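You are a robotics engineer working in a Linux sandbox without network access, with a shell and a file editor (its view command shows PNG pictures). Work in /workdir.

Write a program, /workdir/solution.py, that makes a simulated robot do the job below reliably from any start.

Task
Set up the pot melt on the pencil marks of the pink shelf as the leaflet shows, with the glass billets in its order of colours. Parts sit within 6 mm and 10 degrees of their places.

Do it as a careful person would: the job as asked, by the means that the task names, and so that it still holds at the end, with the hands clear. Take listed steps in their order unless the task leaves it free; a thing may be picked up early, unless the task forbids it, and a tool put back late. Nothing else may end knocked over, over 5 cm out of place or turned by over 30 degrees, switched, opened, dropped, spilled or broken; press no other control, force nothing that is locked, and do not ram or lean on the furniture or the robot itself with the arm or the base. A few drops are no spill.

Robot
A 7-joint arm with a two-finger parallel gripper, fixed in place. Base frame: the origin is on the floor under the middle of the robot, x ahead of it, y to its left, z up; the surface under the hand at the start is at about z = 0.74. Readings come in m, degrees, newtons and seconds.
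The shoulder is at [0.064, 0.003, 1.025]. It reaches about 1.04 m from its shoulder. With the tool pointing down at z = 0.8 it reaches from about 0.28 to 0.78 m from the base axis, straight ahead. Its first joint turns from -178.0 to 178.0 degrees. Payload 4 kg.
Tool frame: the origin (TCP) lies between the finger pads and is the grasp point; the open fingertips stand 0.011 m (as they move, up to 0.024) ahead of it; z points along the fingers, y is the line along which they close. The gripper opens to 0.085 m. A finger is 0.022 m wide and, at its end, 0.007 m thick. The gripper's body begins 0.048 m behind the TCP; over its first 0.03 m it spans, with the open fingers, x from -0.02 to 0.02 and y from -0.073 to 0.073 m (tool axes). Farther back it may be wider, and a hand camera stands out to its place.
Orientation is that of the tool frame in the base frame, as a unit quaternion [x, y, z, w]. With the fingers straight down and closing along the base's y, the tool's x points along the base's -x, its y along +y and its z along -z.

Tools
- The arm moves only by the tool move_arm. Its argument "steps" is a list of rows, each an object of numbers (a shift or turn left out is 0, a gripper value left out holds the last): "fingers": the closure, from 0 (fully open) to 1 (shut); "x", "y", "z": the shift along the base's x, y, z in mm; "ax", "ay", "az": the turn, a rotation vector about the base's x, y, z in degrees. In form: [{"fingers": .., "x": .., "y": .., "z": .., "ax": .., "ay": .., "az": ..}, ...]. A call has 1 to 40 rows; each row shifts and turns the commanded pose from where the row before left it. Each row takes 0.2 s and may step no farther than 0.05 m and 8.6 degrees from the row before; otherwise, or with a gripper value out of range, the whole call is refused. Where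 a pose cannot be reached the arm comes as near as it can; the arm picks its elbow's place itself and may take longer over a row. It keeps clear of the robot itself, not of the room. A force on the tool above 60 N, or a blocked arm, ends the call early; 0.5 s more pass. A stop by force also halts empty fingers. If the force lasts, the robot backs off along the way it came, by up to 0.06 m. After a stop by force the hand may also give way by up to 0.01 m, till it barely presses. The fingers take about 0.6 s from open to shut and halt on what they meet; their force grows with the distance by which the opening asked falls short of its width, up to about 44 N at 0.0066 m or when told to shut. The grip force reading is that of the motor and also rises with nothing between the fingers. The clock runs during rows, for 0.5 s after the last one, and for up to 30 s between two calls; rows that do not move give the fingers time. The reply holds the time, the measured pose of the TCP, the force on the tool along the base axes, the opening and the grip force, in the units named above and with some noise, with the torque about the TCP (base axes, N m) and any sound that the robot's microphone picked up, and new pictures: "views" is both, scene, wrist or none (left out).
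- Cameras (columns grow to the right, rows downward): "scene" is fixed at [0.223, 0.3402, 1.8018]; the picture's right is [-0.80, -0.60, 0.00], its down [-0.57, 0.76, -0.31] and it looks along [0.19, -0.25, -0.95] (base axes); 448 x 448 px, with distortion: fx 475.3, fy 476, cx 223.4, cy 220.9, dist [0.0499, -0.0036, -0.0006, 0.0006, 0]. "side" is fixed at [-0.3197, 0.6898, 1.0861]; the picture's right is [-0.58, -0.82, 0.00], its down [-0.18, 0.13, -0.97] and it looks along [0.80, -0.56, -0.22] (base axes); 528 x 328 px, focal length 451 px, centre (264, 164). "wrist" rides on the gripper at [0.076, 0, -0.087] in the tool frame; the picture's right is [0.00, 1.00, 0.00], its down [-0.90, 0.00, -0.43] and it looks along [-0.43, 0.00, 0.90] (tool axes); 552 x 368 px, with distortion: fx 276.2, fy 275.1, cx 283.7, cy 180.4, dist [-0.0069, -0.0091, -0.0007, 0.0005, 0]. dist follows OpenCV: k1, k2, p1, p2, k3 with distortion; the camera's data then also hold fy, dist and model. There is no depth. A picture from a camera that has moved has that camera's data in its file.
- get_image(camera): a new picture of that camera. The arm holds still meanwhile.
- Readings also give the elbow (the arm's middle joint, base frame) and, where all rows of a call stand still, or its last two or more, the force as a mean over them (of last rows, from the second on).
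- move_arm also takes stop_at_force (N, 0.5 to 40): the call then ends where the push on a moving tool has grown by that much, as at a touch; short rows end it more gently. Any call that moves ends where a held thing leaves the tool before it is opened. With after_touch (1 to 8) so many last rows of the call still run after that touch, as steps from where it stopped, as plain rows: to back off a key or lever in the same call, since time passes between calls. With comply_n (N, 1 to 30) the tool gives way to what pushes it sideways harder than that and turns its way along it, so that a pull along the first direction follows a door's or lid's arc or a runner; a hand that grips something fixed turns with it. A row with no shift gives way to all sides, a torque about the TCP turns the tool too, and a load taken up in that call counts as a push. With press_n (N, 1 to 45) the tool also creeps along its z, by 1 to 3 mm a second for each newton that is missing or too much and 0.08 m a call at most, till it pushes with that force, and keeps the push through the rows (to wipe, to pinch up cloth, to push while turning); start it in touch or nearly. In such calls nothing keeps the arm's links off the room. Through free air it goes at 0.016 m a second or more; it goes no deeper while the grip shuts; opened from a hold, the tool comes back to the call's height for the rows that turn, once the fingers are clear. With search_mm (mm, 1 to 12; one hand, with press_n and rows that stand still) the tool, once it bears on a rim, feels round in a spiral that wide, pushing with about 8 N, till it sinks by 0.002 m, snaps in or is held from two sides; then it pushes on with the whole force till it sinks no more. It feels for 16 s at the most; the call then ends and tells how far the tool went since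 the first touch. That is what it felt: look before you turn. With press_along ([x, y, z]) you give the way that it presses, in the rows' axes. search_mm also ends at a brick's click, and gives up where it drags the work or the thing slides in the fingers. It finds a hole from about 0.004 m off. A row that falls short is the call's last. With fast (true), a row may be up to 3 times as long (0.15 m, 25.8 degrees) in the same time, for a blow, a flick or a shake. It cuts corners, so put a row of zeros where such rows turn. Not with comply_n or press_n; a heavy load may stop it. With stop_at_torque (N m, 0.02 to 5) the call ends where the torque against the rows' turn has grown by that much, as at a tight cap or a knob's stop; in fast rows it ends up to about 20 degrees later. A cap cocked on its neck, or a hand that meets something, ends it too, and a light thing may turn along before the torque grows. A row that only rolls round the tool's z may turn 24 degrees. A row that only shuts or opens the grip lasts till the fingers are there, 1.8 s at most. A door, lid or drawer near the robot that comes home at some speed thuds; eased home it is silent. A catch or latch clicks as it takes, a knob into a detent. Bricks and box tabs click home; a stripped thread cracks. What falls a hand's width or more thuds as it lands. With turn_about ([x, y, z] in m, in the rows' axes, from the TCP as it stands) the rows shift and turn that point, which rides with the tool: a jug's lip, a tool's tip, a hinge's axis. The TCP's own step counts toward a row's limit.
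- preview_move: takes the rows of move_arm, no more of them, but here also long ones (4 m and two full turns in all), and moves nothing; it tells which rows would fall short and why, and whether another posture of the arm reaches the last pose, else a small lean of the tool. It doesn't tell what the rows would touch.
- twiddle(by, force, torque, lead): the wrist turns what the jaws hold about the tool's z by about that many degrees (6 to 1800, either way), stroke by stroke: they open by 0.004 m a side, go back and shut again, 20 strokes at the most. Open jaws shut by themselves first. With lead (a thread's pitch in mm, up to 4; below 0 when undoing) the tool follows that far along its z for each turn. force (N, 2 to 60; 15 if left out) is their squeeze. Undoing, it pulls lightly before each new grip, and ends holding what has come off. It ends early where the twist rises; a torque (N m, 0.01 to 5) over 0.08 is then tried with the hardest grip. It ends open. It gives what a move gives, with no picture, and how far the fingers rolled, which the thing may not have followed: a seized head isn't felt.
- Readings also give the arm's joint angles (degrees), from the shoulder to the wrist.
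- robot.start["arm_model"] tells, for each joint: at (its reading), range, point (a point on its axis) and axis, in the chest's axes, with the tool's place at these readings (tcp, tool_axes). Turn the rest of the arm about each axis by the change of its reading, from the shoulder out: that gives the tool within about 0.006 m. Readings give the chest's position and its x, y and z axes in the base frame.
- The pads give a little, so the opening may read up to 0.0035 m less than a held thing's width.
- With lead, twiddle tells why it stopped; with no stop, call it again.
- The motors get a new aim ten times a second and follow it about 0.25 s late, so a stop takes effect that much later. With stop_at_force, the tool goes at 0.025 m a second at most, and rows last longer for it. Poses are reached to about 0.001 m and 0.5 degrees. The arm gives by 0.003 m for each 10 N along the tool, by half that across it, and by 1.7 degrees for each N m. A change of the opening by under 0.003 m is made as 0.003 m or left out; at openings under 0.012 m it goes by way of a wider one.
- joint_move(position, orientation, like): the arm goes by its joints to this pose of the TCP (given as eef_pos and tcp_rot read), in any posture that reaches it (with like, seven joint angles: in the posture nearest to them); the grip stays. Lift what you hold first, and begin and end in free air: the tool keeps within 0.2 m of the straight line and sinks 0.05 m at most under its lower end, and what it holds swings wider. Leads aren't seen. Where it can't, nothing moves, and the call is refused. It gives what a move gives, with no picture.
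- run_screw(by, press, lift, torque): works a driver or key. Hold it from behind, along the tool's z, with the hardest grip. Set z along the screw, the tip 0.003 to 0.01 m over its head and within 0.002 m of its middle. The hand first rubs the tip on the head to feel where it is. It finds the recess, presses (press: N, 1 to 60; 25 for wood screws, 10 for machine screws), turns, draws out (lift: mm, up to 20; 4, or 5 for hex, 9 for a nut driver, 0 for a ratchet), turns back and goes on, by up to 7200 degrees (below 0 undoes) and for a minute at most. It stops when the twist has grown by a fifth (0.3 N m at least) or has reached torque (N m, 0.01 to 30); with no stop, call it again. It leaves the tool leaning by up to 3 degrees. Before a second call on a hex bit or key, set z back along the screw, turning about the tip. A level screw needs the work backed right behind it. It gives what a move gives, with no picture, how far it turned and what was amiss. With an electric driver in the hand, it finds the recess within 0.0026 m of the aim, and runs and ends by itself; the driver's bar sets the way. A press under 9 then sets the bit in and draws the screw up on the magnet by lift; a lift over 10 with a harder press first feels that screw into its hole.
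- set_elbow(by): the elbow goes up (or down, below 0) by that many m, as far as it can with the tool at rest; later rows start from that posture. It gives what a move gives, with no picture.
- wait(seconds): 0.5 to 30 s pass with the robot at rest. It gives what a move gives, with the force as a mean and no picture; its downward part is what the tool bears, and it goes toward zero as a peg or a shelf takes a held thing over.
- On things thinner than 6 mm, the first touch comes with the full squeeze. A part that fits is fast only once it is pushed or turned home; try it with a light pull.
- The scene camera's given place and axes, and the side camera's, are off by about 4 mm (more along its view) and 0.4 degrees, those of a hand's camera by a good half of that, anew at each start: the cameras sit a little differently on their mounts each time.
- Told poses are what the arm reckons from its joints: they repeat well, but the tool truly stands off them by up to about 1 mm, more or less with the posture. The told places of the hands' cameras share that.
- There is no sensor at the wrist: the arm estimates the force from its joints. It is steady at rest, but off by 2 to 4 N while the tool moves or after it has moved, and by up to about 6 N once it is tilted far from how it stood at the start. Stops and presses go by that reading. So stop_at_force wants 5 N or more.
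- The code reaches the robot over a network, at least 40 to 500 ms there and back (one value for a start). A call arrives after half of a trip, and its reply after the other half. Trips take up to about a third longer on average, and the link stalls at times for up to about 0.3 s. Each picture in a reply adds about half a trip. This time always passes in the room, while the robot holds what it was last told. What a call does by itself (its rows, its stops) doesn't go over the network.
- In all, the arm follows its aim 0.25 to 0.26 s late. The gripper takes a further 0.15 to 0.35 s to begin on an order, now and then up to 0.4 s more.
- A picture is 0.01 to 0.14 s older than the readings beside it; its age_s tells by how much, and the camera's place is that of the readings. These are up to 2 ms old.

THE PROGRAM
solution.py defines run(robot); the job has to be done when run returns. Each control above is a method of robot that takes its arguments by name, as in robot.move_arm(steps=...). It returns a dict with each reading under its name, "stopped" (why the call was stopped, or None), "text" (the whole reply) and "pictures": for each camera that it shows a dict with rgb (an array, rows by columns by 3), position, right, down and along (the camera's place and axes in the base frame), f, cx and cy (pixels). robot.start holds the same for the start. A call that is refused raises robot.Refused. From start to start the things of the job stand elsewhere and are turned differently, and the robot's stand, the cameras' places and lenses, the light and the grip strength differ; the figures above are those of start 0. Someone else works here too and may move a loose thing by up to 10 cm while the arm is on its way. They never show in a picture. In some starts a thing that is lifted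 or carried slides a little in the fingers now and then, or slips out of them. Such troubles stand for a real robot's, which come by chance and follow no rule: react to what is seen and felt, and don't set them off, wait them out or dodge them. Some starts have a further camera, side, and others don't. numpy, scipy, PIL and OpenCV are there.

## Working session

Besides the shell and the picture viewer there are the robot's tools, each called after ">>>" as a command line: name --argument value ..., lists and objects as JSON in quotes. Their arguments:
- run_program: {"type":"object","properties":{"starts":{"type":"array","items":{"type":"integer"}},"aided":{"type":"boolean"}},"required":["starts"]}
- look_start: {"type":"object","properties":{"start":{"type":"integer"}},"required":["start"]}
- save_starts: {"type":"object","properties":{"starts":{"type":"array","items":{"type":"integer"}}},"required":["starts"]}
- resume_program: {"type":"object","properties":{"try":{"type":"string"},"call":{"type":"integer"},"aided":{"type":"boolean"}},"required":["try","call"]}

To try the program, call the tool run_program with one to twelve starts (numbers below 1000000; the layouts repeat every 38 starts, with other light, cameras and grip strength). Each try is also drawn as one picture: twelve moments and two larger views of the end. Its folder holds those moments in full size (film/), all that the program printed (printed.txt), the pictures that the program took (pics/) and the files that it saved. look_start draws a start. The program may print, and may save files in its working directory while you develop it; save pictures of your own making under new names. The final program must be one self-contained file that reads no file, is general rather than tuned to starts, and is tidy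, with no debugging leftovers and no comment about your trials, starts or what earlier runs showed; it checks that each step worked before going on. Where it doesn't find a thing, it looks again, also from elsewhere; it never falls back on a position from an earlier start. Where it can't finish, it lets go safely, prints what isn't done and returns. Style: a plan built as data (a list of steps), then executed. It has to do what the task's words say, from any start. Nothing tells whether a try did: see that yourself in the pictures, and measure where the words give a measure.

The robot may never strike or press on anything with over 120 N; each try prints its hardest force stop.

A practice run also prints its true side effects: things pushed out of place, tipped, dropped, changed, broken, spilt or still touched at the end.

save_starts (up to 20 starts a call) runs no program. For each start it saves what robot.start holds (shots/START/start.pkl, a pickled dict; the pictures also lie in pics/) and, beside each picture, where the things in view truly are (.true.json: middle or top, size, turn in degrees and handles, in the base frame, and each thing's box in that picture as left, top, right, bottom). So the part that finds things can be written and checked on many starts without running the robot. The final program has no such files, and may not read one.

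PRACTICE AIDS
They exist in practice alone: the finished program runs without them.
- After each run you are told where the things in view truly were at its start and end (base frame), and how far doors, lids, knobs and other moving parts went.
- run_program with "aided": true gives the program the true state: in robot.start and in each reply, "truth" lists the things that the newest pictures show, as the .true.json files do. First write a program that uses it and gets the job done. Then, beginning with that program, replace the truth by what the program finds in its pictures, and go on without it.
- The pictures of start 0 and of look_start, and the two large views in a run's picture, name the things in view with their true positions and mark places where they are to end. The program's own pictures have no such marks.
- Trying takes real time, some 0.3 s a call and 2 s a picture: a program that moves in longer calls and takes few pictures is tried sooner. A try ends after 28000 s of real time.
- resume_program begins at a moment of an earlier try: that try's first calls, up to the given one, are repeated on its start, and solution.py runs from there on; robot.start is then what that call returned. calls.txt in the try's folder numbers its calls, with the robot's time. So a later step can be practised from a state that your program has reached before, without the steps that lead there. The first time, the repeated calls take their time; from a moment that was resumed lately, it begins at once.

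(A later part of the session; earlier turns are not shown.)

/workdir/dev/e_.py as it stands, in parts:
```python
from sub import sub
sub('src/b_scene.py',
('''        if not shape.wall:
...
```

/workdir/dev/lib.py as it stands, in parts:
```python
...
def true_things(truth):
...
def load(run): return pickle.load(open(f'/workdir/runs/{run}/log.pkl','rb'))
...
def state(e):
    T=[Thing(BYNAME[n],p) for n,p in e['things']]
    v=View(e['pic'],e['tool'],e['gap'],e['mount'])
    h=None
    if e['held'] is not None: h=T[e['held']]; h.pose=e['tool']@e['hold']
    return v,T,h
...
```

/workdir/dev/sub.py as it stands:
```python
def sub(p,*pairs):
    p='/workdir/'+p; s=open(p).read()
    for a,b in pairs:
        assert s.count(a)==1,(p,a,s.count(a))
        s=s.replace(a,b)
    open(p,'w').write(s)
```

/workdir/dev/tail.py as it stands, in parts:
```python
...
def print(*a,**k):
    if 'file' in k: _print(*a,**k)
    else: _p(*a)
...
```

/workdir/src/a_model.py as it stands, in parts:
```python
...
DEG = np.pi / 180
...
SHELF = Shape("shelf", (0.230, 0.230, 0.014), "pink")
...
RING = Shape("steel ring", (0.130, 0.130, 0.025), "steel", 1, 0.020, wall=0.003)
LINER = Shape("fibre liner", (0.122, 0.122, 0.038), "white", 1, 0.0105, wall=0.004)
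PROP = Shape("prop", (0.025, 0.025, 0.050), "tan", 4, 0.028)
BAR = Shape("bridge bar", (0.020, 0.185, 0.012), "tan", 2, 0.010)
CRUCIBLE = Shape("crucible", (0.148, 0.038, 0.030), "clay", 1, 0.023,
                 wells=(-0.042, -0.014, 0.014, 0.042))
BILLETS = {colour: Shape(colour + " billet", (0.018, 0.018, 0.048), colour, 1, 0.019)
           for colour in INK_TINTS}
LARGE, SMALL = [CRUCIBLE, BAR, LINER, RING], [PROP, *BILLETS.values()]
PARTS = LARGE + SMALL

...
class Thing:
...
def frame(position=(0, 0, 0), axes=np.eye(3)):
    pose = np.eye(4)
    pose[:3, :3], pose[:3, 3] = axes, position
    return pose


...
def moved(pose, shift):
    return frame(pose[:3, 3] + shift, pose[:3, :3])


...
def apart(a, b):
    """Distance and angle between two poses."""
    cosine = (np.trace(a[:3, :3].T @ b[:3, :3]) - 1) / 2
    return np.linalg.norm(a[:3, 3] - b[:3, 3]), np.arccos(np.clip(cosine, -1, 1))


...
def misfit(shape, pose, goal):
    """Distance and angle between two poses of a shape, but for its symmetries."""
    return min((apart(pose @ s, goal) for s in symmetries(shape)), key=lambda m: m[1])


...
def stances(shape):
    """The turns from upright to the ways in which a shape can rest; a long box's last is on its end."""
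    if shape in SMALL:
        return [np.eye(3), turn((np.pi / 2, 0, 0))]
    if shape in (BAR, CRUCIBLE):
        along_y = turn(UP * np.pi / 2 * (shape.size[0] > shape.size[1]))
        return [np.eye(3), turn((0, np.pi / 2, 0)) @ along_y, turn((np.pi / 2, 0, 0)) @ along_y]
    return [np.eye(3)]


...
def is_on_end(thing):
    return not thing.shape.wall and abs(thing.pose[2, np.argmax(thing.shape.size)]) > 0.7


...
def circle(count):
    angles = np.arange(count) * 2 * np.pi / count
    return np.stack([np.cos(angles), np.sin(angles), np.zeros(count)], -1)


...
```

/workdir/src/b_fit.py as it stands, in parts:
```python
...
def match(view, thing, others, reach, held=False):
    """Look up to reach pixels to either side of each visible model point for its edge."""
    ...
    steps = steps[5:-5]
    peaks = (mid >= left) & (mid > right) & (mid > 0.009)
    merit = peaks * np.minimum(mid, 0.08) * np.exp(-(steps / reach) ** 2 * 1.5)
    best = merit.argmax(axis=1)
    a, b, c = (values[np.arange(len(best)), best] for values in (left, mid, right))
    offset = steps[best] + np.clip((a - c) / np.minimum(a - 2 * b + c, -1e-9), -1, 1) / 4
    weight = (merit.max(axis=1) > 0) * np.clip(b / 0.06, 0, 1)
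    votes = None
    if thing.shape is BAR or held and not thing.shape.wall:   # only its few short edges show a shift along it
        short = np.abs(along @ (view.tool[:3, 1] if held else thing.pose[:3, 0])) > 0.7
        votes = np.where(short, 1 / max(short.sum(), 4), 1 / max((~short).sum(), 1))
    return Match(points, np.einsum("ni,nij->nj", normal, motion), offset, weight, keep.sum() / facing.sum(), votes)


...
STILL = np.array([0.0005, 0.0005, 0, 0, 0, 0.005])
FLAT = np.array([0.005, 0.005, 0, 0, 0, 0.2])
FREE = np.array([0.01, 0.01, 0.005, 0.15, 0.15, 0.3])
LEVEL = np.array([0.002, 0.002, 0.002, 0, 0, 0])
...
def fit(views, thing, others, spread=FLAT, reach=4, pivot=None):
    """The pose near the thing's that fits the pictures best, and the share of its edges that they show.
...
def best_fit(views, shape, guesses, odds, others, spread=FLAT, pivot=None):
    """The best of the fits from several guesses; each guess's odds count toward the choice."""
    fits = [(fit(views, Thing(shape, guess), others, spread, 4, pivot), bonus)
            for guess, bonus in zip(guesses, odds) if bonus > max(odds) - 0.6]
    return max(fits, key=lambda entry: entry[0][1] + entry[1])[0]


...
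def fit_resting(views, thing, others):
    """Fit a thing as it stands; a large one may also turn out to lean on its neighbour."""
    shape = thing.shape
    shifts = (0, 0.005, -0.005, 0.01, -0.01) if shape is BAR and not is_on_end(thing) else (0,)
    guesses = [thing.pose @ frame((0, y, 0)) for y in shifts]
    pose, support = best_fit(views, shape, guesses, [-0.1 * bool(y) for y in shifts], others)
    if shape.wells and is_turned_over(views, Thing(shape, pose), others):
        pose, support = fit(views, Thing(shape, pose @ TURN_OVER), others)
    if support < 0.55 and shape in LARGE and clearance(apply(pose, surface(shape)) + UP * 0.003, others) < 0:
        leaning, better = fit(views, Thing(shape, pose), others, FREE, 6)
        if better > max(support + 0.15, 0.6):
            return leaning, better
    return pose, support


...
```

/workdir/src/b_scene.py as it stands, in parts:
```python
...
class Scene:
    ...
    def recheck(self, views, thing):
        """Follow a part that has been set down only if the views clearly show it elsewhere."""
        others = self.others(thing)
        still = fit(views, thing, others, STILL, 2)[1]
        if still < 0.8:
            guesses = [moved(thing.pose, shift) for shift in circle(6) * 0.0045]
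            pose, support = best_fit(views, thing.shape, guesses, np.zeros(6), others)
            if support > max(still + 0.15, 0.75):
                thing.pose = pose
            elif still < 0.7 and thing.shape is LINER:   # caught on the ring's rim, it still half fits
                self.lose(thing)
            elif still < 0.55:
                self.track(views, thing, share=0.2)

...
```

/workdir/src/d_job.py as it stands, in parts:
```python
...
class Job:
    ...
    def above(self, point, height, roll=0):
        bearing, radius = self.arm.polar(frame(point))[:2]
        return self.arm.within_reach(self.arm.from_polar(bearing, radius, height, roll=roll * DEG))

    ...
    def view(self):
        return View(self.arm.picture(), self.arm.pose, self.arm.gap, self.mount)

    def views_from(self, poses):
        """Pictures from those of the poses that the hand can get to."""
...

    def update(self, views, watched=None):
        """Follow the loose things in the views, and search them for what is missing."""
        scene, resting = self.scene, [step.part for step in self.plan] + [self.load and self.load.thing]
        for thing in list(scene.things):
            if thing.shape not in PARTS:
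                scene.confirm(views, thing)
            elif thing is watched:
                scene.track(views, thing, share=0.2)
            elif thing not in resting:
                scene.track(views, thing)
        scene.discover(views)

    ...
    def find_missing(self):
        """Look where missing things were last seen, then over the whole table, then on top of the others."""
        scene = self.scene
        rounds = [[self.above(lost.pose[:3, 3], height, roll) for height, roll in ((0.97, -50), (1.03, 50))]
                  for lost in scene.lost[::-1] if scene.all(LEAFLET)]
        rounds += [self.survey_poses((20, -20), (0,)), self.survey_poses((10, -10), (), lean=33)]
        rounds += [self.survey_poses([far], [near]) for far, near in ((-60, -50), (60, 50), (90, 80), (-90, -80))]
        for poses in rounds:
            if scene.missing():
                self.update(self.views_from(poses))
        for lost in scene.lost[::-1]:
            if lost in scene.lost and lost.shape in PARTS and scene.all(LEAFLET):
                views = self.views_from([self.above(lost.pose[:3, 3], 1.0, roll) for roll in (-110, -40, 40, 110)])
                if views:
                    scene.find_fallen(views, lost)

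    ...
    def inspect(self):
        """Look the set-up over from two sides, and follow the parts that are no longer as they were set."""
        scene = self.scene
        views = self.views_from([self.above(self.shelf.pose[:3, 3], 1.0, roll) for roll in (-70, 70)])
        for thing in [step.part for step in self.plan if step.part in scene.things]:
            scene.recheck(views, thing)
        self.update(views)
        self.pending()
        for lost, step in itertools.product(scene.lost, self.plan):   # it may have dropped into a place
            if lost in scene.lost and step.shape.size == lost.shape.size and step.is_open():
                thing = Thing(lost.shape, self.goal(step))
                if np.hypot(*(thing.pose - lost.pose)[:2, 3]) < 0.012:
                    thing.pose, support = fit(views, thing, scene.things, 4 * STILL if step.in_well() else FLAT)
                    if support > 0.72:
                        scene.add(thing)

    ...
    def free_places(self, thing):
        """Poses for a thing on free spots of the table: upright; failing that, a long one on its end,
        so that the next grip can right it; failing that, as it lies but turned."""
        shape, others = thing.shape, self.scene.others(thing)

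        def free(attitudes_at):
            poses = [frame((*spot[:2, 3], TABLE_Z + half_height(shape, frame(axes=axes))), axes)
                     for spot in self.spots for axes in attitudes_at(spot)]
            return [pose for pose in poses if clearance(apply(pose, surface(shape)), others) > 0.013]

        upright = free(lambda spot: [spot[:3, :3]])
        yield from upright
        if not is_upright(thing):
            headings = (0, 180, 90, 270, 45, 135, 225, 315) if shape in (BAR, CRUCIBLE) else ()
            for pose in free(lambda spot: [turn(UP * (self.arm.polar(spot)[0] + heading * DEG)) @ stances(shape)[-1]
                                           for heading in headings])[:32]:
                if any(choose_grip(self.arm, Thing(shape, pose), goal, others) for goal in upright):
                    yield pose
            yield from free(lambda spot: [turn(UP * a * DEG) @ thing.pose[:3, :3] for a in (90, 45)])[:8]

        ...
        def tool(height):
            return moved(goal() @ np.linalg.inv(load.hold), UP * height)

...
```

```bash
cd /workdir && cat src/b_find.py; cat dev/lib.py; cat dev/tail.py; cat dev/tinsp2.py
```

```text
# ---------------------------------------------------------------- finding things by their colours

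def tints(view):
    """How reddish and how yellowish each pixel is."""
    log = np.log(cv2.GaussianBlur(view.image, (0, 0), 0.8) + 4)
    return log[..., :2] - log[..., 1:]


def table_tint(views):
    """The tint of the slate-grey table, which is the bluest of the large surfaces."""
    values = np.vstack([tints(view)[view.hand == 0] for view in views])
    warmth = values.sum(axis=1)
    return np.median(values[warmth < np.percentile(warmth, 35)], axis=0)


def colour_masks(view, table):
    red, yellow = np.moveaxis(tints(view) - table, -1, 0)
    level = np.log(view.image.mean(axis=2) + 4)
    lit = level > np.median(level[view.hand == 0]) - 0.9
    return {"table": (red + yellow < 0.055) & (red > -0.1),
            "teal": red < -0.2,
            "red": (red > 0.35) & (yellow < 0.38 * red),
            "clay": (red > 0.3) & (yellow > 0.38 * red) & (yellow < 1.3 * red),
            "yellow": (yellow > 0.55) & (yellow > 2.5 * red),
            "tan": (red > 0.06) & (yellow > np.maximum(0.17, 1.15 * red)) & (yellow < 0.48),
            "pink": (red > 0.09) & (red < 0.25) & (yellow < red),
            "white": (red > -0.01) & (red < 0.09) & (red + yellow > 0.055) & (yellow < 0.17) & lit,
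            "rim": cv2.morphologyEx(level, cv2.MORPH_TOPHAT, np.ones((9, 9), np.uint8)) > 0.08}


def reach_of(mask):
    """For each pixel, how far it lies outside the mask."""
    return cv2.distanceTransform((~mask).astype(np.uint8), cv2.DIST_L2, 3)


def outlines(mask):
    return cv2.findContours(mask.astype(np.uint8), cv2.RETR_EXTERNAL, cv2.CHAIN_APPROX_NONE)[0]


def filled(like, polygons):
    mask = np.zeros(like.shape, np.uint8)
    for polygon in polygons:
        cv2.fillPoly(mask, [polygon], 1)
    return mask > 0


@lru_cache(None)
def pieces(shape):
    """Convex pieces that make up a shape; of the shelf only the sides, as things may be on its top."""
    corners = box_surface(-shape.half, shape.half, 1.0)
    if shape is SHELF:
        return [corners[corners[:, axis] * side > 0] for axis in (0, 1) for side in (1, -1)]
    if shape is LEAFLET:   # with its foot
        foot = np.array([(x, -0.06, -0.17) for x in (-0.21, 0.21)])
        return [np.vstack([box_surface(-shape.half, shape.half, 0.05), foot])]
    if shape.wall:
        wall = np.stack([circle(24) * (shape.half[0] - inward) + UP * z * shape.half[2]
                         for inward in (0, shape.wall) for z in (1, -1)], 1)
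        return [np.vstack([wall[k - 1], wall[k]]) for k in range(len(wall))]
    return [corners]


def covered(view, things):
    """The pixels that the hand or one of the things takes up."""
    mask = np.zeros_like(view.hand)
    for thing in things:
        for piece in pieces(thing.shape):
            points = apply(thing.pose, piece)
            ahead = points[local(view.pose, points)[:, 2] > 0.02]
            if len(ahead):
                view.paint(mask, ahead)
    return (reach_of(mask > 0) < 3) | (view.hand > 0)


def overlaps(view, shape, poses, others, table):
    """For each pose, how well a box in front of the other things would cover a patch of its colour."""
    mask = colour_masks(view, table)[shape.colour]
    alike = covered(view, [thing for thing in others if thing.shape.colour == shape.colour])
    votes = np.where(mask, ~alike, -1 * (view.hand == 0))
    areas = [np.zeros_like(view.hand) for _ in poses]
    for area, pose in zip(areas, poses):
        view.paint(area, apply(pose, pieces(shape)[0]))
    return np.array([votes[area > 0].sum() for area in areas]) / max(areas[0].sum(), 1)


@lru_cache(None)
def attitudes(shape):
    """For each stance of a box, the headings to try."""
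    result = []
    for stance in stances(shape):
        a, b, _ = np.abs(stance) @ shape.size
        headings = range(0, 180, 6) if max(a, b) > 0.1 else range(0, 90 if np.isclose(a, b) else 180, 15)
        result.append([turn(UP * heading * DEG) @ stance for heading in headings])
    return result


@lru_cache(None)
def edge_points(shape):
    """Five points on each edge of a box."""
    return box_edges(np.ones(3), 0.39, 0.1)[:, :3] * shape.half


class Evidence:
    """The pixels of a shape's colour in a view that the hand and the known things do not account for."""

    def __init__(self, view, shape, known):
        self.view, self.shape, self.known = view, shape, known
        self.mask = view.masks["rim" if shape.wall else shape.colour] & ~known
        if shape is SHELF:   # what stands on it cuts into its patch
            solid = reach_of(reach_of(~self.mask) > 1.5) < 2
            self.mask = filled(solid, [cv2.convexHull(outline) for outline in outlines(solid)])
        self.depth = reach_of(~self.mask)
        self.shortfall = np.maximum(reach_of(self.mask | known) - 1, 0)
        ground = view.masks["table"] | view.masks["pink"] | known
        self.surplus = self.depth if shape.wall else np.maximum(np.maximum(self.depth - 3, reach_of(ground) - 8), 0)

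    def misses(self, axes, centres, slack):
        """For each centre, how far the shape's inside is off its colour and its outline off the
        patch's border: two arrays of 0 to 1, with NaN for points out of sight."""
        view, shape, middle = self.view, self.shape, centres.mean(axis=0)
        if shape.wall:
            rim, radius = circle(40), shape.half[0] - shape.wall / 2
            inner, *outer = (rim * (radius + d) + UP * shape.half[2] for d in (0, -0.007, 0.007))
            outer = np.vstack(outer)
        else:
            edges, eye, core = edge_points(shape), (view.eye - middle) @ axes, shape.half - 2e-4
            on_outline = ~crosses_box(eye, 2 * edges - eye, -core, core)
            outer = edges[on_outline] if on_outline.any() else edges
            inner = np.vstack([outer, 0.7 * outer[::2]])
        for points, excess in ((inner, self.shortfall), (outer, self.surplus)):
            pixels = view.project(centres[:, None] + points @ axes.T)
            miss = np.minimum(view.lookup(excess, pixels) / (1.5 + slack * view.scale(middle)), 1)
            yield np.where(view.lookup(self.known, pixels) | ~view.inside(pixels), np.nan, miss)

    def fill(self, pose):
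        """1 if what is in sight of the shape at this pose is just a patch of its colour."""
        return 1 - sum(np.nansum(miss) / max(np.isfinite(miss).sum(), 1)
                       for miss in self.misses(pose[:3, :3], pose[None, :3, 3], 0.0))

    def best(self, turns, centres, slack):
        scores = np.array([1 - sum(np.nan_to_num(miss, nan=0.3).mean(axis=1)
                                   for miss in self.misses(axes, centres, slack)) for axes in turns])
        i, j = np.unravel_index(scores.argmax(), scores.shape)
        return scores[i, j], frame(centres[j], turns[i])

    def guesses(self, shelf):
        """Things of the shape that would account for a patch of the colour."""
        shape, grid = self.shape, np.array([(x, y, 0) for x in (0, -1, 1) for y in (0, -1, 1)])
        length = min(max(shape.size), 0.04 if shape.wall else 0.2)
        places = self.ring_places if shape.wall else self.board_places if shape is LEAFLET else self.box_places
        for turns, centres in places(shelf):
            score, pose = self.best(turns, centres, length / 12) if len(centres) else (0, None)
            if score < 0.25:
                continue
            for size in () if shape is LEAFLET else (1, 1, 0.5, 0.5, 0.25, 0.25, 0.12):
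                turns = [turn(UP * a * size * DEG) @ pose[:3, :3] for a in ((0,) if shape.wall else (0, -4, 4))]
                heading = turn(UP * np.arctan2(pose[1, 0], pose[0, 0]))
                steps = (grid * size * (0.0025 if shape.wall else shape.half / 8)) @ heading.T
                score, pose = self.best(turns, pose[:3, 3] + steps, size * length / 16)
            if score > 0.35:
                yield Thing(shape, pose)
                if shape is SHELF:   # its marks, unlike its outline, do not repeat at a quarter turn
                    yield Thing(shape, pose @ frame(axes=turn(UP * np.pi / 2)))

    def resting(self, pixels, height, shelf):
        """The points seen at the pixels that are so high above the table or the shelf."""
        points = self.view.on_level(pixels, TABLE_Z + height)
        if shelf:
            raised = self.view.on_level(pixels, TABLE_Z + SHELF.size[2] + height)
            on_shelf = np.abs(local(shelf.pose, raised)[:, :2]).max(axis=1) < SHELF.half[0]
            points[on_shelf] = raised[on_shelf]
        reach = np.hypot(points[:, 0], points[:, 1])
        return points[(reach > STAND_RADIUS) & (reach < WORK_RADIUS)]

    def ring_places(self, shelf):
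        """The middles of the circles that most of the pixels lie on."""
        shape, pixels, cell = self.shape, np.argwhere(self.mask)[:, ::-1], 0.005
        rim = self.view.on_level(pixels[::1 + len(pixels) // 6000], TABLE_Z + shape.size[2])
        middles = (rim[:, None, :2] + circle(72)[:, :2] * (shape.half[0] - shape.wall / 2)).reshape(-1, 2)
        ticks = np.arange(-WORK_RADIUS, WORK_RADIUS, cell)
        votes = np.histogram2d(*middles.T, [ticks - cell / 2] * 2)[0]
        votes = cv2.GaussianBlur(votes, (0, 0), 0.7) - cv2.GaussianBlur(votes, (0, 0), 3)
        for _ in range(4):
            i, j = np.unravel_index(votes.argmax(), votes.shape)
            votes[max(i - 6, 0):i + 7, max(j - 6, 0):j + 7] = 0
            middle = self.view.project(np.array([[ticks[i], ticks[j], TABLE_Z + shape.size[2]]]))
            yield [np.eye(3)], self.resting(middle, shape.size[2], shelf) - UP * shape.half[2]

    def box_places(self, shelf):
        """For each patch of about the right width, places well inside it."""
        labels = cv2.connectedComponents((self.depth > 2).astype(np.uint8))[1]
        for label in np.flatnonzero(np.bincount(labels.ravel())[1:] > 20) + 1:
            pixels = np.argwhere(labels == label)[:, ::-1]
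            width = sorted(self.shape.size)[1] * self.view.scale(self.view.on_level(pixels, TABLE_Z).mean(axis=0))
            depth = self.view.lookup(self.depth, pixels) / width
            on_grid = np.all(pixels % max(int(width / 7), 2) == 0, axis=1)
            pixels = pixels[on_grid & (depth > min(0.6 * depth.max(), 0.4))]
            for turns in attitudes(self.shape) if 0.3 < depth.max() < 1.7 else ():
                height = half_height(self.shape, frame(axes=turns[0]))
                yield turns, self.resting(pixels[::1 + len(pixels) // 250], height, shelf)

    def board_places(self, _):
        """Each long side of a patch, taken as the leaflet's lower edge with one of its two corners."""
        for outline in outlines(reach_of(reach_of(~filled(self.mask, outlines(self.mask))) > 4) <= 4):
            corners = self.view.on_level(cv2.approxPolyDP(outline, 3, True)[:, 0], TABLE_Z + 0.005)
            for a, b in zip(corners, np.roll(corners, -1, axis=0)):
                if 0.1 < np.linalg.norm(b - a) < 0.6 and np.cross(a - self.view.eye, a - b)[2] > 0:
                    along = unit(b - a)
                    axes = np.stack([along, np.cross(UP, along), UP], 1) @ turn((np.pi / 2 - LEAFLET_LEAN, 0, 0))
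                    for corner, side in ((a, 1), (b, -1)):
                        yield [axes], (corner + axes @ (LEAFLET.half * (side, 1, -1)))[None]


def merit(thing, evidence, others):
    """How well a thing bears out in all the views that should show it; above 0 is well."""
    total = 0.0
    for seen in evidence:
        found = match(seen.view, thing, others, 2)
        if found.share > 0.25:
            total += found.share * (found.support + seen.fill(thing.pose) - 1.4)
    return total


def search(views, shapes, things):
    """Further things of the shapes that the views may show, with their merits, best first."""
    shelf = next((t for t in things if t.shape is SHELF), None)
    known, found = [covered(view, things) for view in views], []
    for shape in shapes:
        evidence = [Evidence(view, shape, hidden) for view, hidden in zip(views, known)]
        spread = 4 * (FLAT + LEVEL if shape is SHELF else FLAT)   # the shelf is sought before the mount is known
        for seen in evidence:
            for thing in seen.guesses(shelf):
                thing.pose, _ = fit([seen.view], thing, things, spread, 4 if shape in PARTS else 8)
                thing.pose, _ = fit_resting(views, thing, things)
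                found.append((merit(thing, evidence, things), thing))
    return sorted(found, key=lambda entry: -entry[0])
import sys,pickle,glob,time; sys.path.insert(0,'/workdir/dev')
import numpy as np
np.set_printoptions(precision=2,suppress=True,linewidth=170)
import os
for f in ('a_model','b_fit','b_find','b_scene','c_arm'):
    if os.path.exists(f'/workdir/src/{f}.py'): exec(compile(open(f'/workdir/src/{f}.py').read(),f,'exec'))
from mont import mont
NAMES={'marked melt shelf':SHELF,'steel melt ring':RING,'fibre liner':LINER,'square shelf prop':PROP,'bridge bar':BAR,'four-well crucible':CRUCIBLE,'pot melt leaflet':LEAFLET,**{c+' glass billet':s for c,s in BILLETS.items()}}
def true_things(truth):
    out=[]
    for t in truth:
        if t['name'] not in NAMES: continue
        s=NAMES[t['name']]; R=turn(UP*t['yaw']*DEG)
        c=np.array(t['centre'])
        if s is LEAFLET:
            R=R@turn((np.pi/2-LEAFLET_LEAN,0,0)); c=c+R[:,2]*0.0145; c[2]=TABLE_Z+half_height(s,frame(axes=R))
        if s is RING and abs(c[2]-0.752)<0.0011: c[2]=0.7525
        if s is RING and abs(c[2]-0.766)<0.0011: c[2]=0.7665
        th=Thing(s,frame(c,R)); th.tilt=t['tilt']; out.append(th)
    return out
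def load(run): return pickle.load(open(f'/workdir/runs/{run}/log.pkl','rb'))
RUNS=['007_start0']+sorted(os.path.basename(d) for d in glob.glob('/workdir/runs/008_*'))
def mount_of(L):
    views=[View(e['pic'],e['tool'],e['gap'],np.eye(4)) for e in L if e['tag'] in ('cal','survey2')]
    sh=[t for t in true_things([e for e in L if e['tag']=='cal'][0]['truth']) if t.shape is SHELF][0]
    m,sup=calibrate(views,sh,[]); return m,sh,sup
def draw(view,things,held=None,scale=2,gamma=0.8,hand=True):
    im=(255*(np.clip(view.image[...,::-1],0,255)/255.)**gamma).astype(np.uint8)
    im=cv2.resize(im,None,fx=scale,fy=scale,interpolation=cv2.INTER_CUBIC)
    if hand:
        for c in cv2.findContours(view.hand,cv2.RETR_LIST,cv2.CHAIN_APPROX_NONE)[0]:
            cv2.polylines(im,[(c*scale).astype(np.int32)],True,(255,0,255),1)
    for t in things:
        m=match(view,t,[o for o in things if o is not t],2,t is held)
        for p,o,w in zip(view.project(m.points),m.offset,m.weight):
            cv2.circle(im,tuple(np.rint((p+0.5)*scale-0.5).astype(int)),1,(0,0,255) if w==0 else (0,255,0) if abs(o)<1 else (0,255,255),-1)
    return im
exec(compile(open('/workdir/src/d_job.py').read(),'d_job','exec'))
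BYNAME={s.name:s for s in PARTS+[SHELF,LEAFLET]}
def state(e):
    T=[Thing(BYNAME[n],p) for n,p in e['things']]
    v=View(e['pic'],e['tool'],e['gap'],e['mount'])
    h=None
    if e['held'] is not None: h=T[e['held']]; h.pose=e['tool']@e['hold']
    return v,T,h
class _R: pass
def fake_job(e):
    r=_R(); r.start=pickle.load(open('/workdir/shots/0/start.pkl','rb')); j=Job(r)
    v,T,h=state(e); j.scene.things=T; j.scene.table=e['table']; j.mount=e['mount']
    j.shelf=j.scene.all(SHELF)[0]; j.right=j.scene.all(LEAFLET)[0].pose[:3,0]; j.plan=build_plan(['teal','white','red','yellow']); j.pending()
    j.spots=[t.pose for t in T if t.shape in PARTS]
    return j,v,h


# ================= dev harness (not part of the final program)
import pickle, sys, time, traceback
NAMES={'marked melt shelf':SHELF,'steel melt ring':RING,'fibre liner':LINER,'square shelf prop':PROP,'bridge bar':BAR,'four-well crucible':CRUCIBLE,'pot melt leaflet':LEAFLET,**{c+' glass billet':s for c,s in BILLETS.items()}}
_LOG=[]; _J=[None]; _T=[[]]
def _r(x,k=1000): return (np.asarray(x)*k).round(1).tolist()
_F=open('dev.txt','w')
def _p(*a): print(f"[{_J[0].arm.reading['time_s']:.0f}]",*a,file=_F,flush=True)
_print=print
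def print(*a,**k):
    if 'file' in k: _print(*a,**k)
    else: _p(*a)
def _true(thing):
    c=[t for t in _T[0] if NAMES.get(t['name']) is thing.shape]
    if not c: return ''
    t=min(c,key=lambda t:np.linalg.norm(t['centre']-thing.pose[:3,3]))
    return f"err {_r(thing.pose[:3,3]-t['centre'])} tilt {t['tilt']}"
def _picture(self):
    r=self.robot.get_image(camera='wrist'); _T[0]=r.get('truth') or []; j=_J[0]
    _LOG.append(dict(tag=sys._getframe(2).f_code.co_name,camera='wrist',pic=r['pictures']['wrist'],truth=_T[0],tool=self.pose,gap=self.gap,t=self.reading['time_s'],mount=j.mount,table=j.scene.table,
        things=[(t.shape.name,t.pose.copy()) for t in j.scene.things],held=j.load and (j.scene.things.index(j.load.thing) if j.load.thing in j.scene.things else None),hold=j.load and j.load.hold))
    return r['pictures']['wrist']
Arm.picture=_picture
def _wrap(cls,name,before=None,after=None):
    f=getattr(cls,name)
    def g(self,*a,**k):
        st=before(self,*a,**k) if before else None
        r=f(self,*a,**k)
        if after: after(self,st,r,*a,**k)
        return r
    setattr(cls,name,g)
_wrap(Scene,'lose',lambda s,t:_p('  LOST',t.shape.name,_r(t.pose[:3,3]),'pic',len(_LOG)-1,sys._getframe(2).f_code.co_name,_true(t)))
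_wrap(Scene,'discover',lambda s,*a:len(s.things),lambda s,n,r,*a:len(s.things)>n and _p('  found',[(t.shape.name,_true(t) or _r(t.pose[:3,3])) for t in s.things[n:]][:14 if n>5 else 0] or len(s.things)-n,'missing',[x.name for x in s.missing()][:4],'pic',len(_LOG)-1))
_wrap(Job,'pick',lambda j,t,g:_p('pick',t.shape.name,'cost',round(g.cost,1),'gap',round(g.gap,3),'lean',np.round(j.arm.polar(g.tool)[3:]/DEG).tolist(),'pic',len(_LOG)),lambda j,s,r,t,g:_p('   gripped',j.arm.gap,_true(Thing(t.shape,j.load.origin))))
_wrap(Scene,'in_hand',None,lambda s,st,h,v,t,hold:_p('   inhand',_r((h-hold)[:3,3]),_r(turn_vector(h@np.linalg.inv(hold)),1/DEG),_true(Thing(t.shape,v.tool@h)),'pic',len(_LOG)-1))
_wrap(Job,'set_down',None,lambda j,s,r,g,so=None:_p('   down',_r((j.arm.pose@j.load.hold-g())[:3,3]),j.arm.reading['contact_force'],j.arm.reading['stopped'] and 'stop'))
def _res(j,s,r,t,goal,so=None):
    if r:
        d,a=misfit(t.shape,t.pose,goal()); _p('   result',_r((t.pose-goal())[:3,3]),round(a/DEG,1),_true(t))
    else: _p('   no grip for',t.shape.name)
_wrap(Job,'transfer',None,_res)
_wrap(Job,'find_shelf',None,lambda j,s,r:_p('mount',_r(j.mount[:3,3]),_r(turn_vector(j.mount),1/DEG),_true(j.shelf)))
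_wrap(Job,'read_leaflet',None,lambda j,s,r:_p(r))
_wrap(Job,'recover',lambda j:j.load and _p('   recover: gap',j.arm.gap,'tool',_r(j.arm.pose[:3,3]),'origin',_r(j.load.origin[:3,3])))
_wrap(Job,'inspect',lambda j:_p('inspect pic',len(_LOG)))
def run(robot):
    job=_J[0]=Job(robot); t0=time.process_time()
    try: r=job.execute(); print('RESULT undone',r); _print('RESULT undone',r)
    except Exception: traceback.print_exc(file=_F); _print('CRASH')
    finally:
        pickle.dump(_LOG,open('log.pkl','wb')); print('cpu',round(time.process_time()-t0),'pics',len(_LOG))
from lib import *
import collections
runs=sorted(d.split('/')[-2] for d in glob.glob('/workdir/runs/*/log.pkl') if int(d.split('/')[-2][:3]) in (23,24,25,27))
rng=np.random.default_rng(0); R=collections.defaultdict(list)
def multi(views,t,o):
    s0=fit(views,t,o,STILL,2)[1]
    g=[moved(t.pose,s) for s in circle(6)*0.0045]
    p,s=best_fit(views,t.shape,g,np.zeros(6),o)
    return s0,s,p
for r in runs:
    if 'RESULT undone []' not in open(f'/workdir/runs/{r}/dev.txt').read(): continue
    L=load(r); views=[state(e)[0] for e in L[-2:]]; T=state(L[-1])[1]
    TR=true_things(L[-1]['truth']+L[-2]['truth']); sh=[t for t in T if t.shape is SHELF][0]; tsh=[t for t in TR if t.shape is SHELF][0]
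    bias=(sh.pose-tsh.pose)[:2,3]
    for t in T:
        if t.shape not in PARTS: continue
        o=[x for x in T if x is not t]; key=t.shape.name.split()[-1]
        c=[x for x in TR if x.shape is t.shape]
        if not c: continue
        tr=min(c,key=lambda x:apart(x.pose,t.pose)[0]); err=lambda p:np.linalg.norm((p-tr.pose)[:2,3]-bias)*1000
        s0,s,p=multi(views,t,o); row=[s0,s,err(t.pose),err(p)]
        a=rng.uniform(0,2*np.pi); u=Thing(t.shape,moved(t.pose,0.0055*np.array([np.cos(a),np.sin(a),0])))
        s0,s,p=multi(views,u,o); row+=[s0,s,err(p)]
        R[key].append(row)
pickle.dump(dict(R),open('/tmp/insp.pkl','wb'))
for k,v in R.items():
    v=np.array(v); print(k,len(v))
    for q in (0,5,50,95,100): print('  ',q,np.percentile(v,q,axis=0))
    ad=v[:,1]>v[:,0]+0.1; print('   adopted',ad.sum(),v[ad][:,:4].round(2).tolist()[:8]); print('   detected',np.mean((v[:,5]>v[:,4]+0.1)&(v[:,6]<2.5)))
```

```bash
cd /workdir && cut -c1-200 runs/030_start213/dev.txt | sed -n 1,200p | grep -n -i -A12 "pick crucible" | head -80; ls runs | tail -30
```

```text
57:[469] pick crucible cost 3.3 gap 0.056 lean [6.0, 9.0, -99.0] pic 55
58-[485]    gripped 0.038 err [3.0, 4.0, 0.0] tilt 0
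59-[490]    inhand [0.1, 0.1, 2.4] [-0.4, 1.1, -0.0] err [0.3, 6.1, -0.9] tilt 1 pic 57
60-[502]    down [-0.8, 0.1, -1.4] [0.3, -0.7, -2.9] stop
61-[505]    result [-0.6, 1.7, 0.0] 0.2 err [-0.1, 7.0, 0.0] tilt 0
62-[505] pick yellow billet cost 0.0 gap 0.036 lean [0.0, 0.0, 13.0] pic 59
63-[523]    gripped 0.018 err [0.2, -0.3, 0.0] tilt 0
64-[525]    inhand [0.1, 0.3, -1.0] [-0.4, 0.6, 0.1] err [0.6, -0.1, 2.1] tilt 0 pic 61
65-[540]    inhand [0.1, -0.1, -0.5] [0.2, 0.3, -0.1] err [0.2, -0.6, 2.9] tilt 0 pic 62
66-[553]    inhand [0.0, -0.1, -0.5] [0.2, 0.2, -0.1] err [1.0, -0.8, 3.3] tilt 1 pic 63
67-[562]    inhand [0.2, 0.1, 4.2] [-0.1, 0.2, 0.0] err [1.2, -0.6, -0.7] tilt 1 pic 64
68-[574]    inhand [0.0, 0.0, -0.1] [-0.1, 0.2, 0.0] err [0.7, -0.4, -0.4] tilt 1 pic 65
69-[589]    inhand [0.0, -0.0, -0.2] [0.1, 0.3, -0.0] err [1.1, -0.2, -0.5] tilt 2 pic 66
--
83:[728] pick crucible cost 0.0 gap 0.056 lean [0.0, 0.0, -85.0] pic 78
84-[747]    gripped 0.038 err [0.3, 0.3, 0.0] tilt 0
85-[748]    inhand [0.2, -0.0, -0.1] [0.1, -0.0, 0.1] err [0.8, -0.4, 0.4] tilt 0 pic 80
86-[761]    down [-0.5, -0.7, 0.2] [-0.1, 1.0, -1.8] stop
87-[764]    result [-0.6, -0.8, 0.0] 0.2 err [-0.1, -0.6, 0.0] tilt 0
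88-[764] pick yellow billet cost 0.0 gap 0.036 lean [0.0, 0.0, 11.0] pic 82
89-[780]    gripped 0.018 err [0.1, -0.4, 0.0] tilt 0
90-[783]    inhand [-0.2, 0.5, 0.4] [-0.7, -0.4, 0.1] err [-0.3, -0.6, 0.1] tilt 0 pic 84
91-[797]    down [0.6, 0.2, -0.5] [-0.1, -0.6, 1.2] stop
92-[800]    result [-0.0, 0.6, 0.0] 2.9 err [0.2, 0.1, 0.1] tilt 0
93-[800] pick red billet cost 0.0 gap 0.036 lean [0.0, 0.0, 15.0] pic 86
94-[814]    gripped 0.018 err [-0.8, -0.3, 0.0] tilt 0
95-[819]    inhand [-0.0, -0.3, 1.8] [0.7, -0.5, -0.1] err [-0.0, 1.3, -1.8] tilt 0 pic 88
026_start200
026_start201
026_start202
026_start203
026_start204
026_start205
026_start206
026_start207
026_start208
027_start198
027_start201
028_start190
028_start198
028_start201
028_start202
029_start190
029_start198
029_start201
030_start209
030_start210
030_start211
030_start212
030_start213
030_start214
030_start215
030_start216
030_start217
030_start218
030_start219
030_start220
```

```bash
cd /workdir && python - <<'E'
import sys; sys.path.insert(0,'dev')
from sub import sub
sub('src/b_fit.py',
('''    shifts = (0, 0.005, -0.005, 0.01, -0.01) if shape is BAR and not is_on_end(thing) else (0,)
    guesses = [thing.pose @ frame((0, y, 0)) for y in shifts]
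    pose, support = best_fit(views, shape, guesses, [-0.1 * bool(y) for y in shifts], others)
''','''    shifts = (0, 0.005, -0.005, 0.01, -0.01) if shape in LONG and not is_on_end(thing) else (0,)
    guesses = [moved(thing.pose, thing.pose[:3, np.argmax(shape.size)] * shift) for shift in shifts]
    pose, support = best_fit(views, shape, guesses, [-0.1 * bool(shift) for shift in shifts], others)
'''))
sub('src/a_model.py',
('''LARGE, SMALL = [CRUCIBLE, BAR, LINER, RING], [PROP, *BILLETS.values()]
''','''LONG = [CRUCIBLE, BAR]
LARGE, SMALL = LONG + [LINER, RING], [PROP, *BILLETS.values()]
'''),('    if shape in (BAR, CRUCIBLE):','    if shape in LONG:'))
sub('src/d_job.py',('if shape in (BAR, CRUCIBLE) else ()','if shape in LONG else ()'))
E
cat > dev/tcru.py <<'E'
from lib import *
import collections
runs=sorted(d.split('/')[-2] for d in glob.glob('/workdir/runs/*/log.pkl') if int(d.split('/')[-2][:3]) in (25,27,30))
runs=runs[int(sys.argv[1])::2]
rng=np.random.default_rng(0); R=[]
for r in runs:
    L=load(r)
    for i,e in enumerate(L):
        if not e['truth'] or i<12 or i%2: continue
        v,T,h=state(e); c=[t for t in T if t.shape is CRUCIBLE]; tr=[t for t in true_things(e['truth']) if t.shape is CRUCIBLE]
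        if not c or not tr or h is c[0] or tr[0].tilt>2: continue
        o=[t for t in T if t is not c[0]]; tr=tr[0]
        m=match(v,tr,o,2)
        if m.share<0.2: continue
        row=[m.share,np.linalg.norm((c[0].pose-tr.pose)[:2,3])*1000]
        for d in (0,rng.choice([-1,1])*rng.uniform(0.004,0.009)):
            u=Thing(CRUCIBLE,tr.pose@frame((d,0,0)))
            p0,s0=fit([v],u,o); p,s=fit_resting([v],u,o)
            row+=[np.linalg.norm((p0-tr.pose)[:2,3])*1000,s0,np.linalg.norm((p-tr.pose)[:2,3])*1000,s]
        R.append(row)
        if row[4]>3.5 or row[8]>3.5: print(r,i,np.round(row,2),flush=True)
R=np.array(R); print(len(R))
for q in (0,5,50,95,99,100): print(q,np.percentile(R,q,axis=0))
print('bad',(R[:,[1,2,4,6,8]]>3.5).mean(axis=0))
E
cd dev; export OMP_NUM_THREADS=1; (python tcru.py 0 > /tmp/c0.txt 2>&1 & python tcru.py 1 > /tmp/c1.txt 2>&1; wait); cat /tmp/c0.txt /tmp/c1.txt
```

```text
025_start181 84 [0.81 0.86 0.87 0.94 0.87 0.94 7.71 0.85 7.71 0.85]
025_start189 86 [0.61 0.77 1.   0.94 1.   0.94 7.4  0.86 7.4  0.86]
025_start189 88 [0.82 1.03 0.43 0.85 0.43 0.85 9.67 0.76 9.67 0.76]
025_start193 26 [0.28 1.37 1.04 0.98 1.04 0.98 7.3  0.9  7.3  0.9 ]
025_start193 62 [0.38 0.73 0.82 0.76 0.82 0.76 4.38 0.69 4.38 0.69]
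030_start211 50 [0.35 0.54 1.18 0.99 1.18 0.99 3.94 0.91 3.94 0.91]
030_start211 60 [0.65 0.1  0.73 0.94 0.73 0.94 6.66 0.91 6.66 0.91]
030_start211 62 [0.81 0.71 0.8  0.86 0.8  0.86 8.77 0.79 8.77 0.79]
030_start213 42 [0.52 1.5  4.53 0.92 4.53 0.92 4.   0.91 4.   0.91]
030_start213 92 [0.6  0.18 0.61 0.96 0.61 0.96 6.7  0.86 6.7  0.86]
030_start213 96 [0.62 0.63 0.42 0.96 0.42 0.96 7.39 0.88 7.39 0.88]
030_start215 52 [0.54 0.83 0.65 0.85 0.65 0.85 6.97 0.7  6.97 0.7 ]
030_start215 56 [0.58 0.41 0.87 0.85 0.87 0.85 6.55 0.77 6.55 0.77]
030_start215 60 [0.58 0.83 0.55 0.88 0.55 0.88 6.45 0.87 6.45 0.87]
030_start217 34 [0.41 0.84 7.54 0.7  7.54 0.7  3.45 0.68 3.45 0.68]
030_start217 58 [0.55 0.42 0.56 0.89 0.56 0.89 7.81 0.65 7.81 0.65]
030_start219 60 [0.64 0.18 0.63 0.95 0.63 0.95 6.34 0.88 6.34 0.88]
134
0 [0.22 0.1  0.03 0.7  0.03 0.7  0.13 0.37 0.02 0.65]
5 [0.28 0.22 0.16 0.85 0.16 0.85 0.71 0.58 0.16 0.77]
50 [0.79 0.7  0.68 0.94 0.68 0.94 6.83 0.72 0.75 0.93]
95 [1.   5.94 1.56 0.98 1.56 0.98 9.   0.93 7.09 0.97]
99 [ 1.    7.22  3.69  0.99  3.69  0.99 10.34  0.99  8.46  0.99]
100 [ 1.    7.38  7.54  0.99  7.54  0.99 10.67  0.99  9.67  0.99]
bad [0.07 0.01 0.01 0.86 0.12]
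025_start190 30 [0.3  2.42 3.75 0.93 3.75 0.93 6.25 0.6  3.68 0.94]
025_start190 38 [0.3  2.42 3.54 0.96 3.54 0.96 7.03 0.6  3.57 0.96]
025_start190 86 [0.28 1.53 2.26 0.92 2.26 0.92 5.37 0.85 5.37 0.85]
030_start210 62 [0.79 0.88 0.6  0.76 0.6  0.76 7.61 0.74 7.61 0.74]
030_start212 42 [1.   1.87 0.93 0.8  0.93 0.8  6.78 0.71 6.78 0.71]
030_start212 60 [0.65 0.57 0.32 0.9  0.32 0.9  7.25 0.87 7.25 0.87]
030_start214 62 [0.79 1.14 1.24 0.77 1.24 0.77 4.91 0.74 4.91 0.74]
030_start216 50 [0.96 0.43 0.22 0.84 0.22 0.84 7.76 0.74 7.76 0.74]
030_start216 62 [0.62 0.4  0.55 0.9  0.55 0.9  7.1  0.83 7.1  0.83]
030_start216 66 [0.5  0.4  0.14 0.83 0.14 0.83 8.63 0.8  8.63 0.8 ]
030_start216 72 [0.33 0.4  1.2  0.92 1.2  0.92 5.94 0.88 5.94 0.88]
030_start218 14 [0.34 0.37 0.63 0.81 0.63 0.81 7.55 0.78 7.55 0.78]
030_start218 72 [0.89 0.2  1.49 0.88 1.49 0.88 8.48 0.79 8.48 0.79]
030_start218 82 [0.37 0.2  1.54 0.84 1.54 0.84 5.91 0.76 5.91 0.76]
151
0 [0.22 0.09 0.13 0.72 0.13 0.72 0.43 0.53 0.13 0.71]
5 [0.3  0.2  0.23 0.8  0.23 0.8  1.55 0.58 0.25 0.77]
50 [0.85 0.9  0.97 0.91 0.97 0.91 7.04 0.72 1.02 0.9 ]
95 [1.   2.12 2.8  0.97 2.8  0.97 8.97 0.94 6.36 0.98]
99 [1.   2.77 3.39 0.98 3.39 0.98 9.87 0.96 8.12 0.98]
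100 [ 1.    3.01  3.75  0.99  3.75  0.99 10.31  0.98  8.63  0.99]
bad [0.   0.01 0.01 0.87 0.09]
```

```bash
cd /workdir && python - <<'E'
import sys; sys.path.insert(0,'dev')
from sub import sub
sub('src/b_fit.py',
('''    if thing.shape is BAR or held and not thing.shape.wall:   # only its few short edges show a shift along it
        short = np.abs(along @ (view.tool[:3, 1] if held else thing.pose[:3, 0])) > 0.7
''','''    if thing.shape in LONG or held and not thing.shape.wall:   # only its few short edges show a shift along it
        across = view.tool[:3, 1] if held else thing.pose[:3, np.argmin(thing.shape.size[:2])]
        short = np.abs(along @ across) > 0.7
'''))
E
cd dev; export OMP_NUM_THREADS=1; (python tcru.py 0 > /tmp/c0.txt 2>&1 & python tcru.py 1 > /tmp/c1.txt 2>&1; wait); cat /tmp/c0.txt /tmp/c1.txt
```

```text
025_start189 86 [0.61 0.77 1.   0.93 1.   0.93 7.4  0.76 7.4  0.76]
025_start193 62 [0.38 0.73 0.82 0.72 0.82 0.72 4.38 0.63 6.21 0.8 ]
030_start211 60 [0.65 0.1  0.73 0.94 0.73 0.94 6.66 0.87 6.66 0.87]
030_start213 42 [0.52 1.5  4.53 0.93 4.53 0.93 4.   0.92 4.   0.92]
030_start215 52 [0.54 0.83 0.65 0.86 0.65 0.86 6.97 0.6  6.97 0.6 ]
030_start215 60 [0.58 0.83 0.55 0.87 0.55 0.87 6.45 0.85 6.45 0.85]
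030_start217 34 [0.41 0.84 7.54 0.6  7.54 0.6  3.45 0.58 3.45 0.58]
030_start217 58 [0.55 0.42 0.56 0.9  0.56 0.9  7.81 0.59 7.81 0.59]
030_start219 60 [0.64 0.18 0.63 0.9  0.63 0.9  6.34 0.83 6.34 0.83]
134
0 [0.22 0.1  0.03 0.6  0.03 0.6  0.13 0.32 0.02 0.58]
5 [0.28 0.22 0.16 0.83 0.16 0.83 0.71 0.5  0.16 0.8 ]
50 [0.79 0.7  0.68 0.93 0.68 0.93 6.83 0.61 0.7  0.93]
95 [1.   5.94 1.56 0.98 1.56 0.98 9.   0.96 4.77 0.98]
99 [ 1.    7.22  3.69  0.99  3.69  0.99 10.34  0.99  7.26  0.99]
100 [ 1.    7.38  7.54  0.99  7.54  0.99 10.67  0.99  7.81  0.99]
bad [0.07 0.01 0.01 0.86 0.06]
025_start190 30 [0.3  2.42 3.75 0.92 3.75 0.92 6.25 0.57 3.68 0.93]
025_start190 38 [0.3  2.42 3.54 0.96 3.54 0.96 7.03 0.6  3.57 0.96]
030_start212 60 [0.65 0.57 0.32 0.88 0.32 0.88 7.25 0.85 7.25 0.85]
030_start216 72 [0.33 0.4  1.2  0.84 1.2  0.84 5.94 0.78 5.94 0.78]
030_start218 14 [0.34 0.37 0.63 0.77 0.63 0.77 7.55 0.72 7.55 0.72]
151
0 [0.22 0.09 0.13 0.69 0.13 0.69 0.43 0.32 0.13 0.69]
5 [0.3  0.2  0.23 0.79 0.25 0.79 1.55 0.48 0.25 0.79]
50 [0.85 0.9  0.97 0.9  0.97 0.9  7.04 0.62 1.   0.9 ]
95 [1.   2.12 2.8  0.97 2.8  0.97 8.97 0.94 3.03 0.98]
99 [1.   2.77 3.39 0.98 3.39 0.98 9.87 0.97 6.6  0.98]
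100 [ 1.    3.01  3.75  0.98  3.75  0.98 10.31  0.98  7.55  0.99]
bad [0.   0.01 0.01 0.87 0.03]
```

```bash
cd /workdir && cat > dev/tinsp3.py <<'E'
from lib import *
import collections
runs=sorted(d.split('/')[-2] for d in glob.glob('/workdir/runs/*/log.pkl') if int(d.split('/')[-2][:3]) in (24,25,27,30))
runs=runs[int(sys.argv[1])::2]
rng=np.random.default_rng(0); R=collections.defaultdict(list)
SH=np.array([0.005,0.005,0,0,0,0.005])
def multi(views,t,o,spread):
    g=[moved(t.pose,s) for s in circle(6)*0.0045]
    return best_fit(views,t.shape,g,np.zeros(6),o,spread)
for r in runs:
    txt=open(f'/workdir/runs/{r}/dev.txt').read()
    if 'RESULT undone []' not in txt: continue
    L=load(r)
    pics=[int(l.split()[-1]) for l in txt.splitlines() if 'inspect pic' in l]
    for i in pics:
        if i+2>len(L) or i<50: continue
        views=[state(e)[0] for e in L[i:i+2]]; T=state(L[i])[1]
        TR=true_things(L[i]['truth']+L[i+1]['truth']); sh=[t for t in T if t.shape is SHELF]; tsh=[t for t in TR if t.shape is SHELF]
        if not sh or not tsh: continue
        bias=(sh[0].pose-tsh[0].pose)[:2,3]
        for t in T:
            if t.shape not in PARTS or np.linalg.norm((t.pose-sh[0].pose)[:2,3])>0.11: continue
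            o=[x for x in T if x is not t]; key=t.shape.name.split()[-1]
            c=[x for x in TR if x.shape is t.shape]
            if not c: continue
            tr=min(c,key=lambda x:apart(x.pose,t.pose)[0]); err=lambda p:np.linalg.norm((p-tr.pose)[:2,3]-bias)*1000
            if err(t.pose)>3: continue
            s0=fit(views,t,o,STILL,2)[1]
            p,s=multi(views,t,o,SH) if s0<0.8 else (t.pose,s0)
            row=[s0,s,err(t.pose),err(p),misfit(t.shape,t.pose,tr.pose)[1]/DEG]
            if s0<0.6 or s>max(s0+0.15,0.75): print(r,i,key,np.round(row,2),flush=True)
            a=rng.uniform(0,2*np.pi); u=Thing(t.shape,moved(t.pose,0.0055*np.array([np.cos(a),np.sin(a),0])))
            s0=fit(views,u,o,STILL,2)[1]; p,s=multi(views,u,o,SH); row+=[s0,s,err(p)]
            R[key].append(row)
pickle.dump(dict(R),open(f'/tmp/insp{sys.argv[1]}.pkl','wb'))
E
cd dev; export OMP_NUM_THREADS=1; (python tinsp3.py 0 > /tmp/c0.txt 2>&1 & python tinsp3.py 1 > /tmp/c1.txt 2>&1; wait); cat /tmp/c0.txt /tmp/c1.txt; python - <<'E'
import pickle,numpy as np
np.set_printoptions(precision=2,suppress=True,linewidth=170)
A=[pickle.load(open(f'/tmp/insp{i}.pkl','rb')) for i in (0,1)]
for k in A[0]:
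    v=np.array(A[0][k]+A[1][k]); print(k,len(v))
    for q in (0,5,50,95): print('  ',q,np.percentile(v,q,axis=0))
    det=(v[:,5]<0.8)&(v[:,6]>np.maximum(v[:,5]+0.15,0.75))
    print('   detected',det.mean(),'fallback',(~det&(v[:,5]<0.55)).mean())
E
```

```text
025_start189 88 prop [0.64 0.85 0.87 2.73 0.26]
030_start209 68 prop [0.61 0.79 2.87 2.08 1.6 ]
030_start209 68 prop [0.61 0.89 1.52 1.47 0.3 ]
024_start188 83 billet [0.59 0.69 0.06 4.13 1.63]
025_start182 90 billet [0.62 0.79 2.23 9.68 3.13]
030_start210 62 billet [0.59 0.61 2.63 8.11 0.25]
030_start212 62 prop [0.59 0.73 0.27 3.07 3.33]
030_start214 62 prop [0.69 0.86 0.91 6.18 0.9 ]
030_start216 63 prop [0.65 0.8  1.05 2.18 0.22]
030_start216 81 prop [0.57 0.8  1.08 1.84 1.3 ]
030_start218 62 prop [0.57 0.79 1.17 5.09 0.77]
030_start218 91 prop [0.67 0.88 0.47 2.33 1.56]
liner 33
   0 [0.61 0.46 0.21 0.21 0.68 0.44 0.61 0.2 ]
   5 [0.81 0.81 0.22 0.25 0.73 0.47 0.81 0.25]
   50 [0.89 0.89 0.55 0.66 2.29 0.56 0.89 0.59]
   95 [0.93 0.93 1.94 2.6  4.27 0.65 0.93 1.16]
   detected 0.9696969696969697 fallback 0.030303030303030304
bar 66
   0 [0.7  0.76 0.07 0.07 0.09 0.12 0.75 0.03]
   5 [0.82 0.82 0.14 0.14 0.19 0.17 0.82 0.12]
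   50 [0.89 0.89 0.71 0.72 0.44 0.36 0.91 0.52]
   95 [0.96 0.96 1.54 1.54 0.68 0.57 0.96 1.3 ]
   detected 0.9848484848484849 fallback 0.0
prop 132
   0 [0.57 0.61 0.17 0.18 0.11 0.24 0.61 0.14]
   5 [0.61 0.72 0.27 0.39 0.22 0.31 0.69 0.43]
   50 [0.79 0.82 0.74 1.3  0.77 0.52 0.8  1.54]
   95 [0.89 0.89 1.66 3.88 2.48 0.71 0.89 4.04]
   detected 0.6590909090909091 fallback 0.14393939393939395
ring 33
   0 [0.67 0.7  0.   0.   0.15 0.29 0.56 0.25]
   5 [0.74 0.73 0.   0.   0.65 0.49 0.74 0.28]
   50 [0.85 0.85 0.84 0.89 2.05 0.62 0.84 1.05]
   95 [0.91 0.91 1.74 3.82 4.34 0.72 0.91 3.66]
   detected 0.7272727272727273 fallback 0.06060606060606061
billet 117
   0 [0.59 0.54 0.06 0.12 0.07 0.19 0.6  0.07]
   5 [0.69 0.68 0.26 0.29 0.16 0.25 0.71 0.21]
   50 [0.81 0.81 0.82 0.86 0.79 0.44 0.83 0.72]
   95 [0.92 0.92 1.69 2.77 3.18 0.61 0.92 1.58]
   detected 0.8547008547008547 fallback 0.1111111111111111
crucible 31
   0 [0.73 0.72 0.16 0.16 0.16 0.11 0.75 0.08]
   5 [0.77 0.77 0.24 0.24 0.17 0.21 0.77 0.18]
   50 [0.88 0.88 0.66 0.66 0.29 0.44 0.88 0.6 ]
   95 [0.94 0.94 1.24 1.14 0.66 0.57 0.94 0.96]
   detected 0.967741935483871 fallback 0.03225806451612903
```

```bash
cd /workdir && python - <<'E'
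import sys; sys.path.insert(0,'dev')
from sub import sub
sub('src/b_fit.py',
('''FLAT = np.array([0.005, 0.005, 0, 0, 0, 0.2])
''','''PUSHED = np.array([0.005, 0.005, 0, 0, 0, 0.005])
FLAT = np.array([0.005, 0.005, 0, 0, 0, 0.2])
'''))
sub('src/b_scene.py',
('guesses, np.zeros(6), others)','guesses, np.zeros(6), others, PUSHED)'))
sub('src/d_job.py',
('''        """Look the set-up over from two sides, and follow the parts that are no longer as they were set."""
        scene = self.scene
        views = self.views_from([self.above(self.shelf.pose[:3, 3], 1.0, roll) for roll in (-70, 70)])
''','''        """Look the set-up over from all sides, and follow the parts that are no longer as they were set."""
        scene = self.scene
        views = self.views_round(self.shelf)
'''),
('''                views = self.views_from([self.above(lost.pose[:3, 3], 1.0, roll) for roll in (-110, -40, 40, 110)])
''','''                views = self.views_round(lost)
'''),
('''    def update(self, views, watched=None):
''','''    def views_round(self, thing):
        return self.views_from([self.above(thing.pose[:3, 3], 0.98, roll) for roll in (-120, -40, 40, 120)])

    def update(self, views, watched=None):
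'''))
E
./build.sh dev/tail.py; cat dev/summ.sh
```

```text
1686 solution.py
#!/bin/bash
for d in /workdir/runs/$1*; do echo "== $(basename $d)"; grep -E 'Setback|LOST|found \[|no grip|recover|Error|RESULT|cpu' $d/dev.txt | cut -c1-190; done
```

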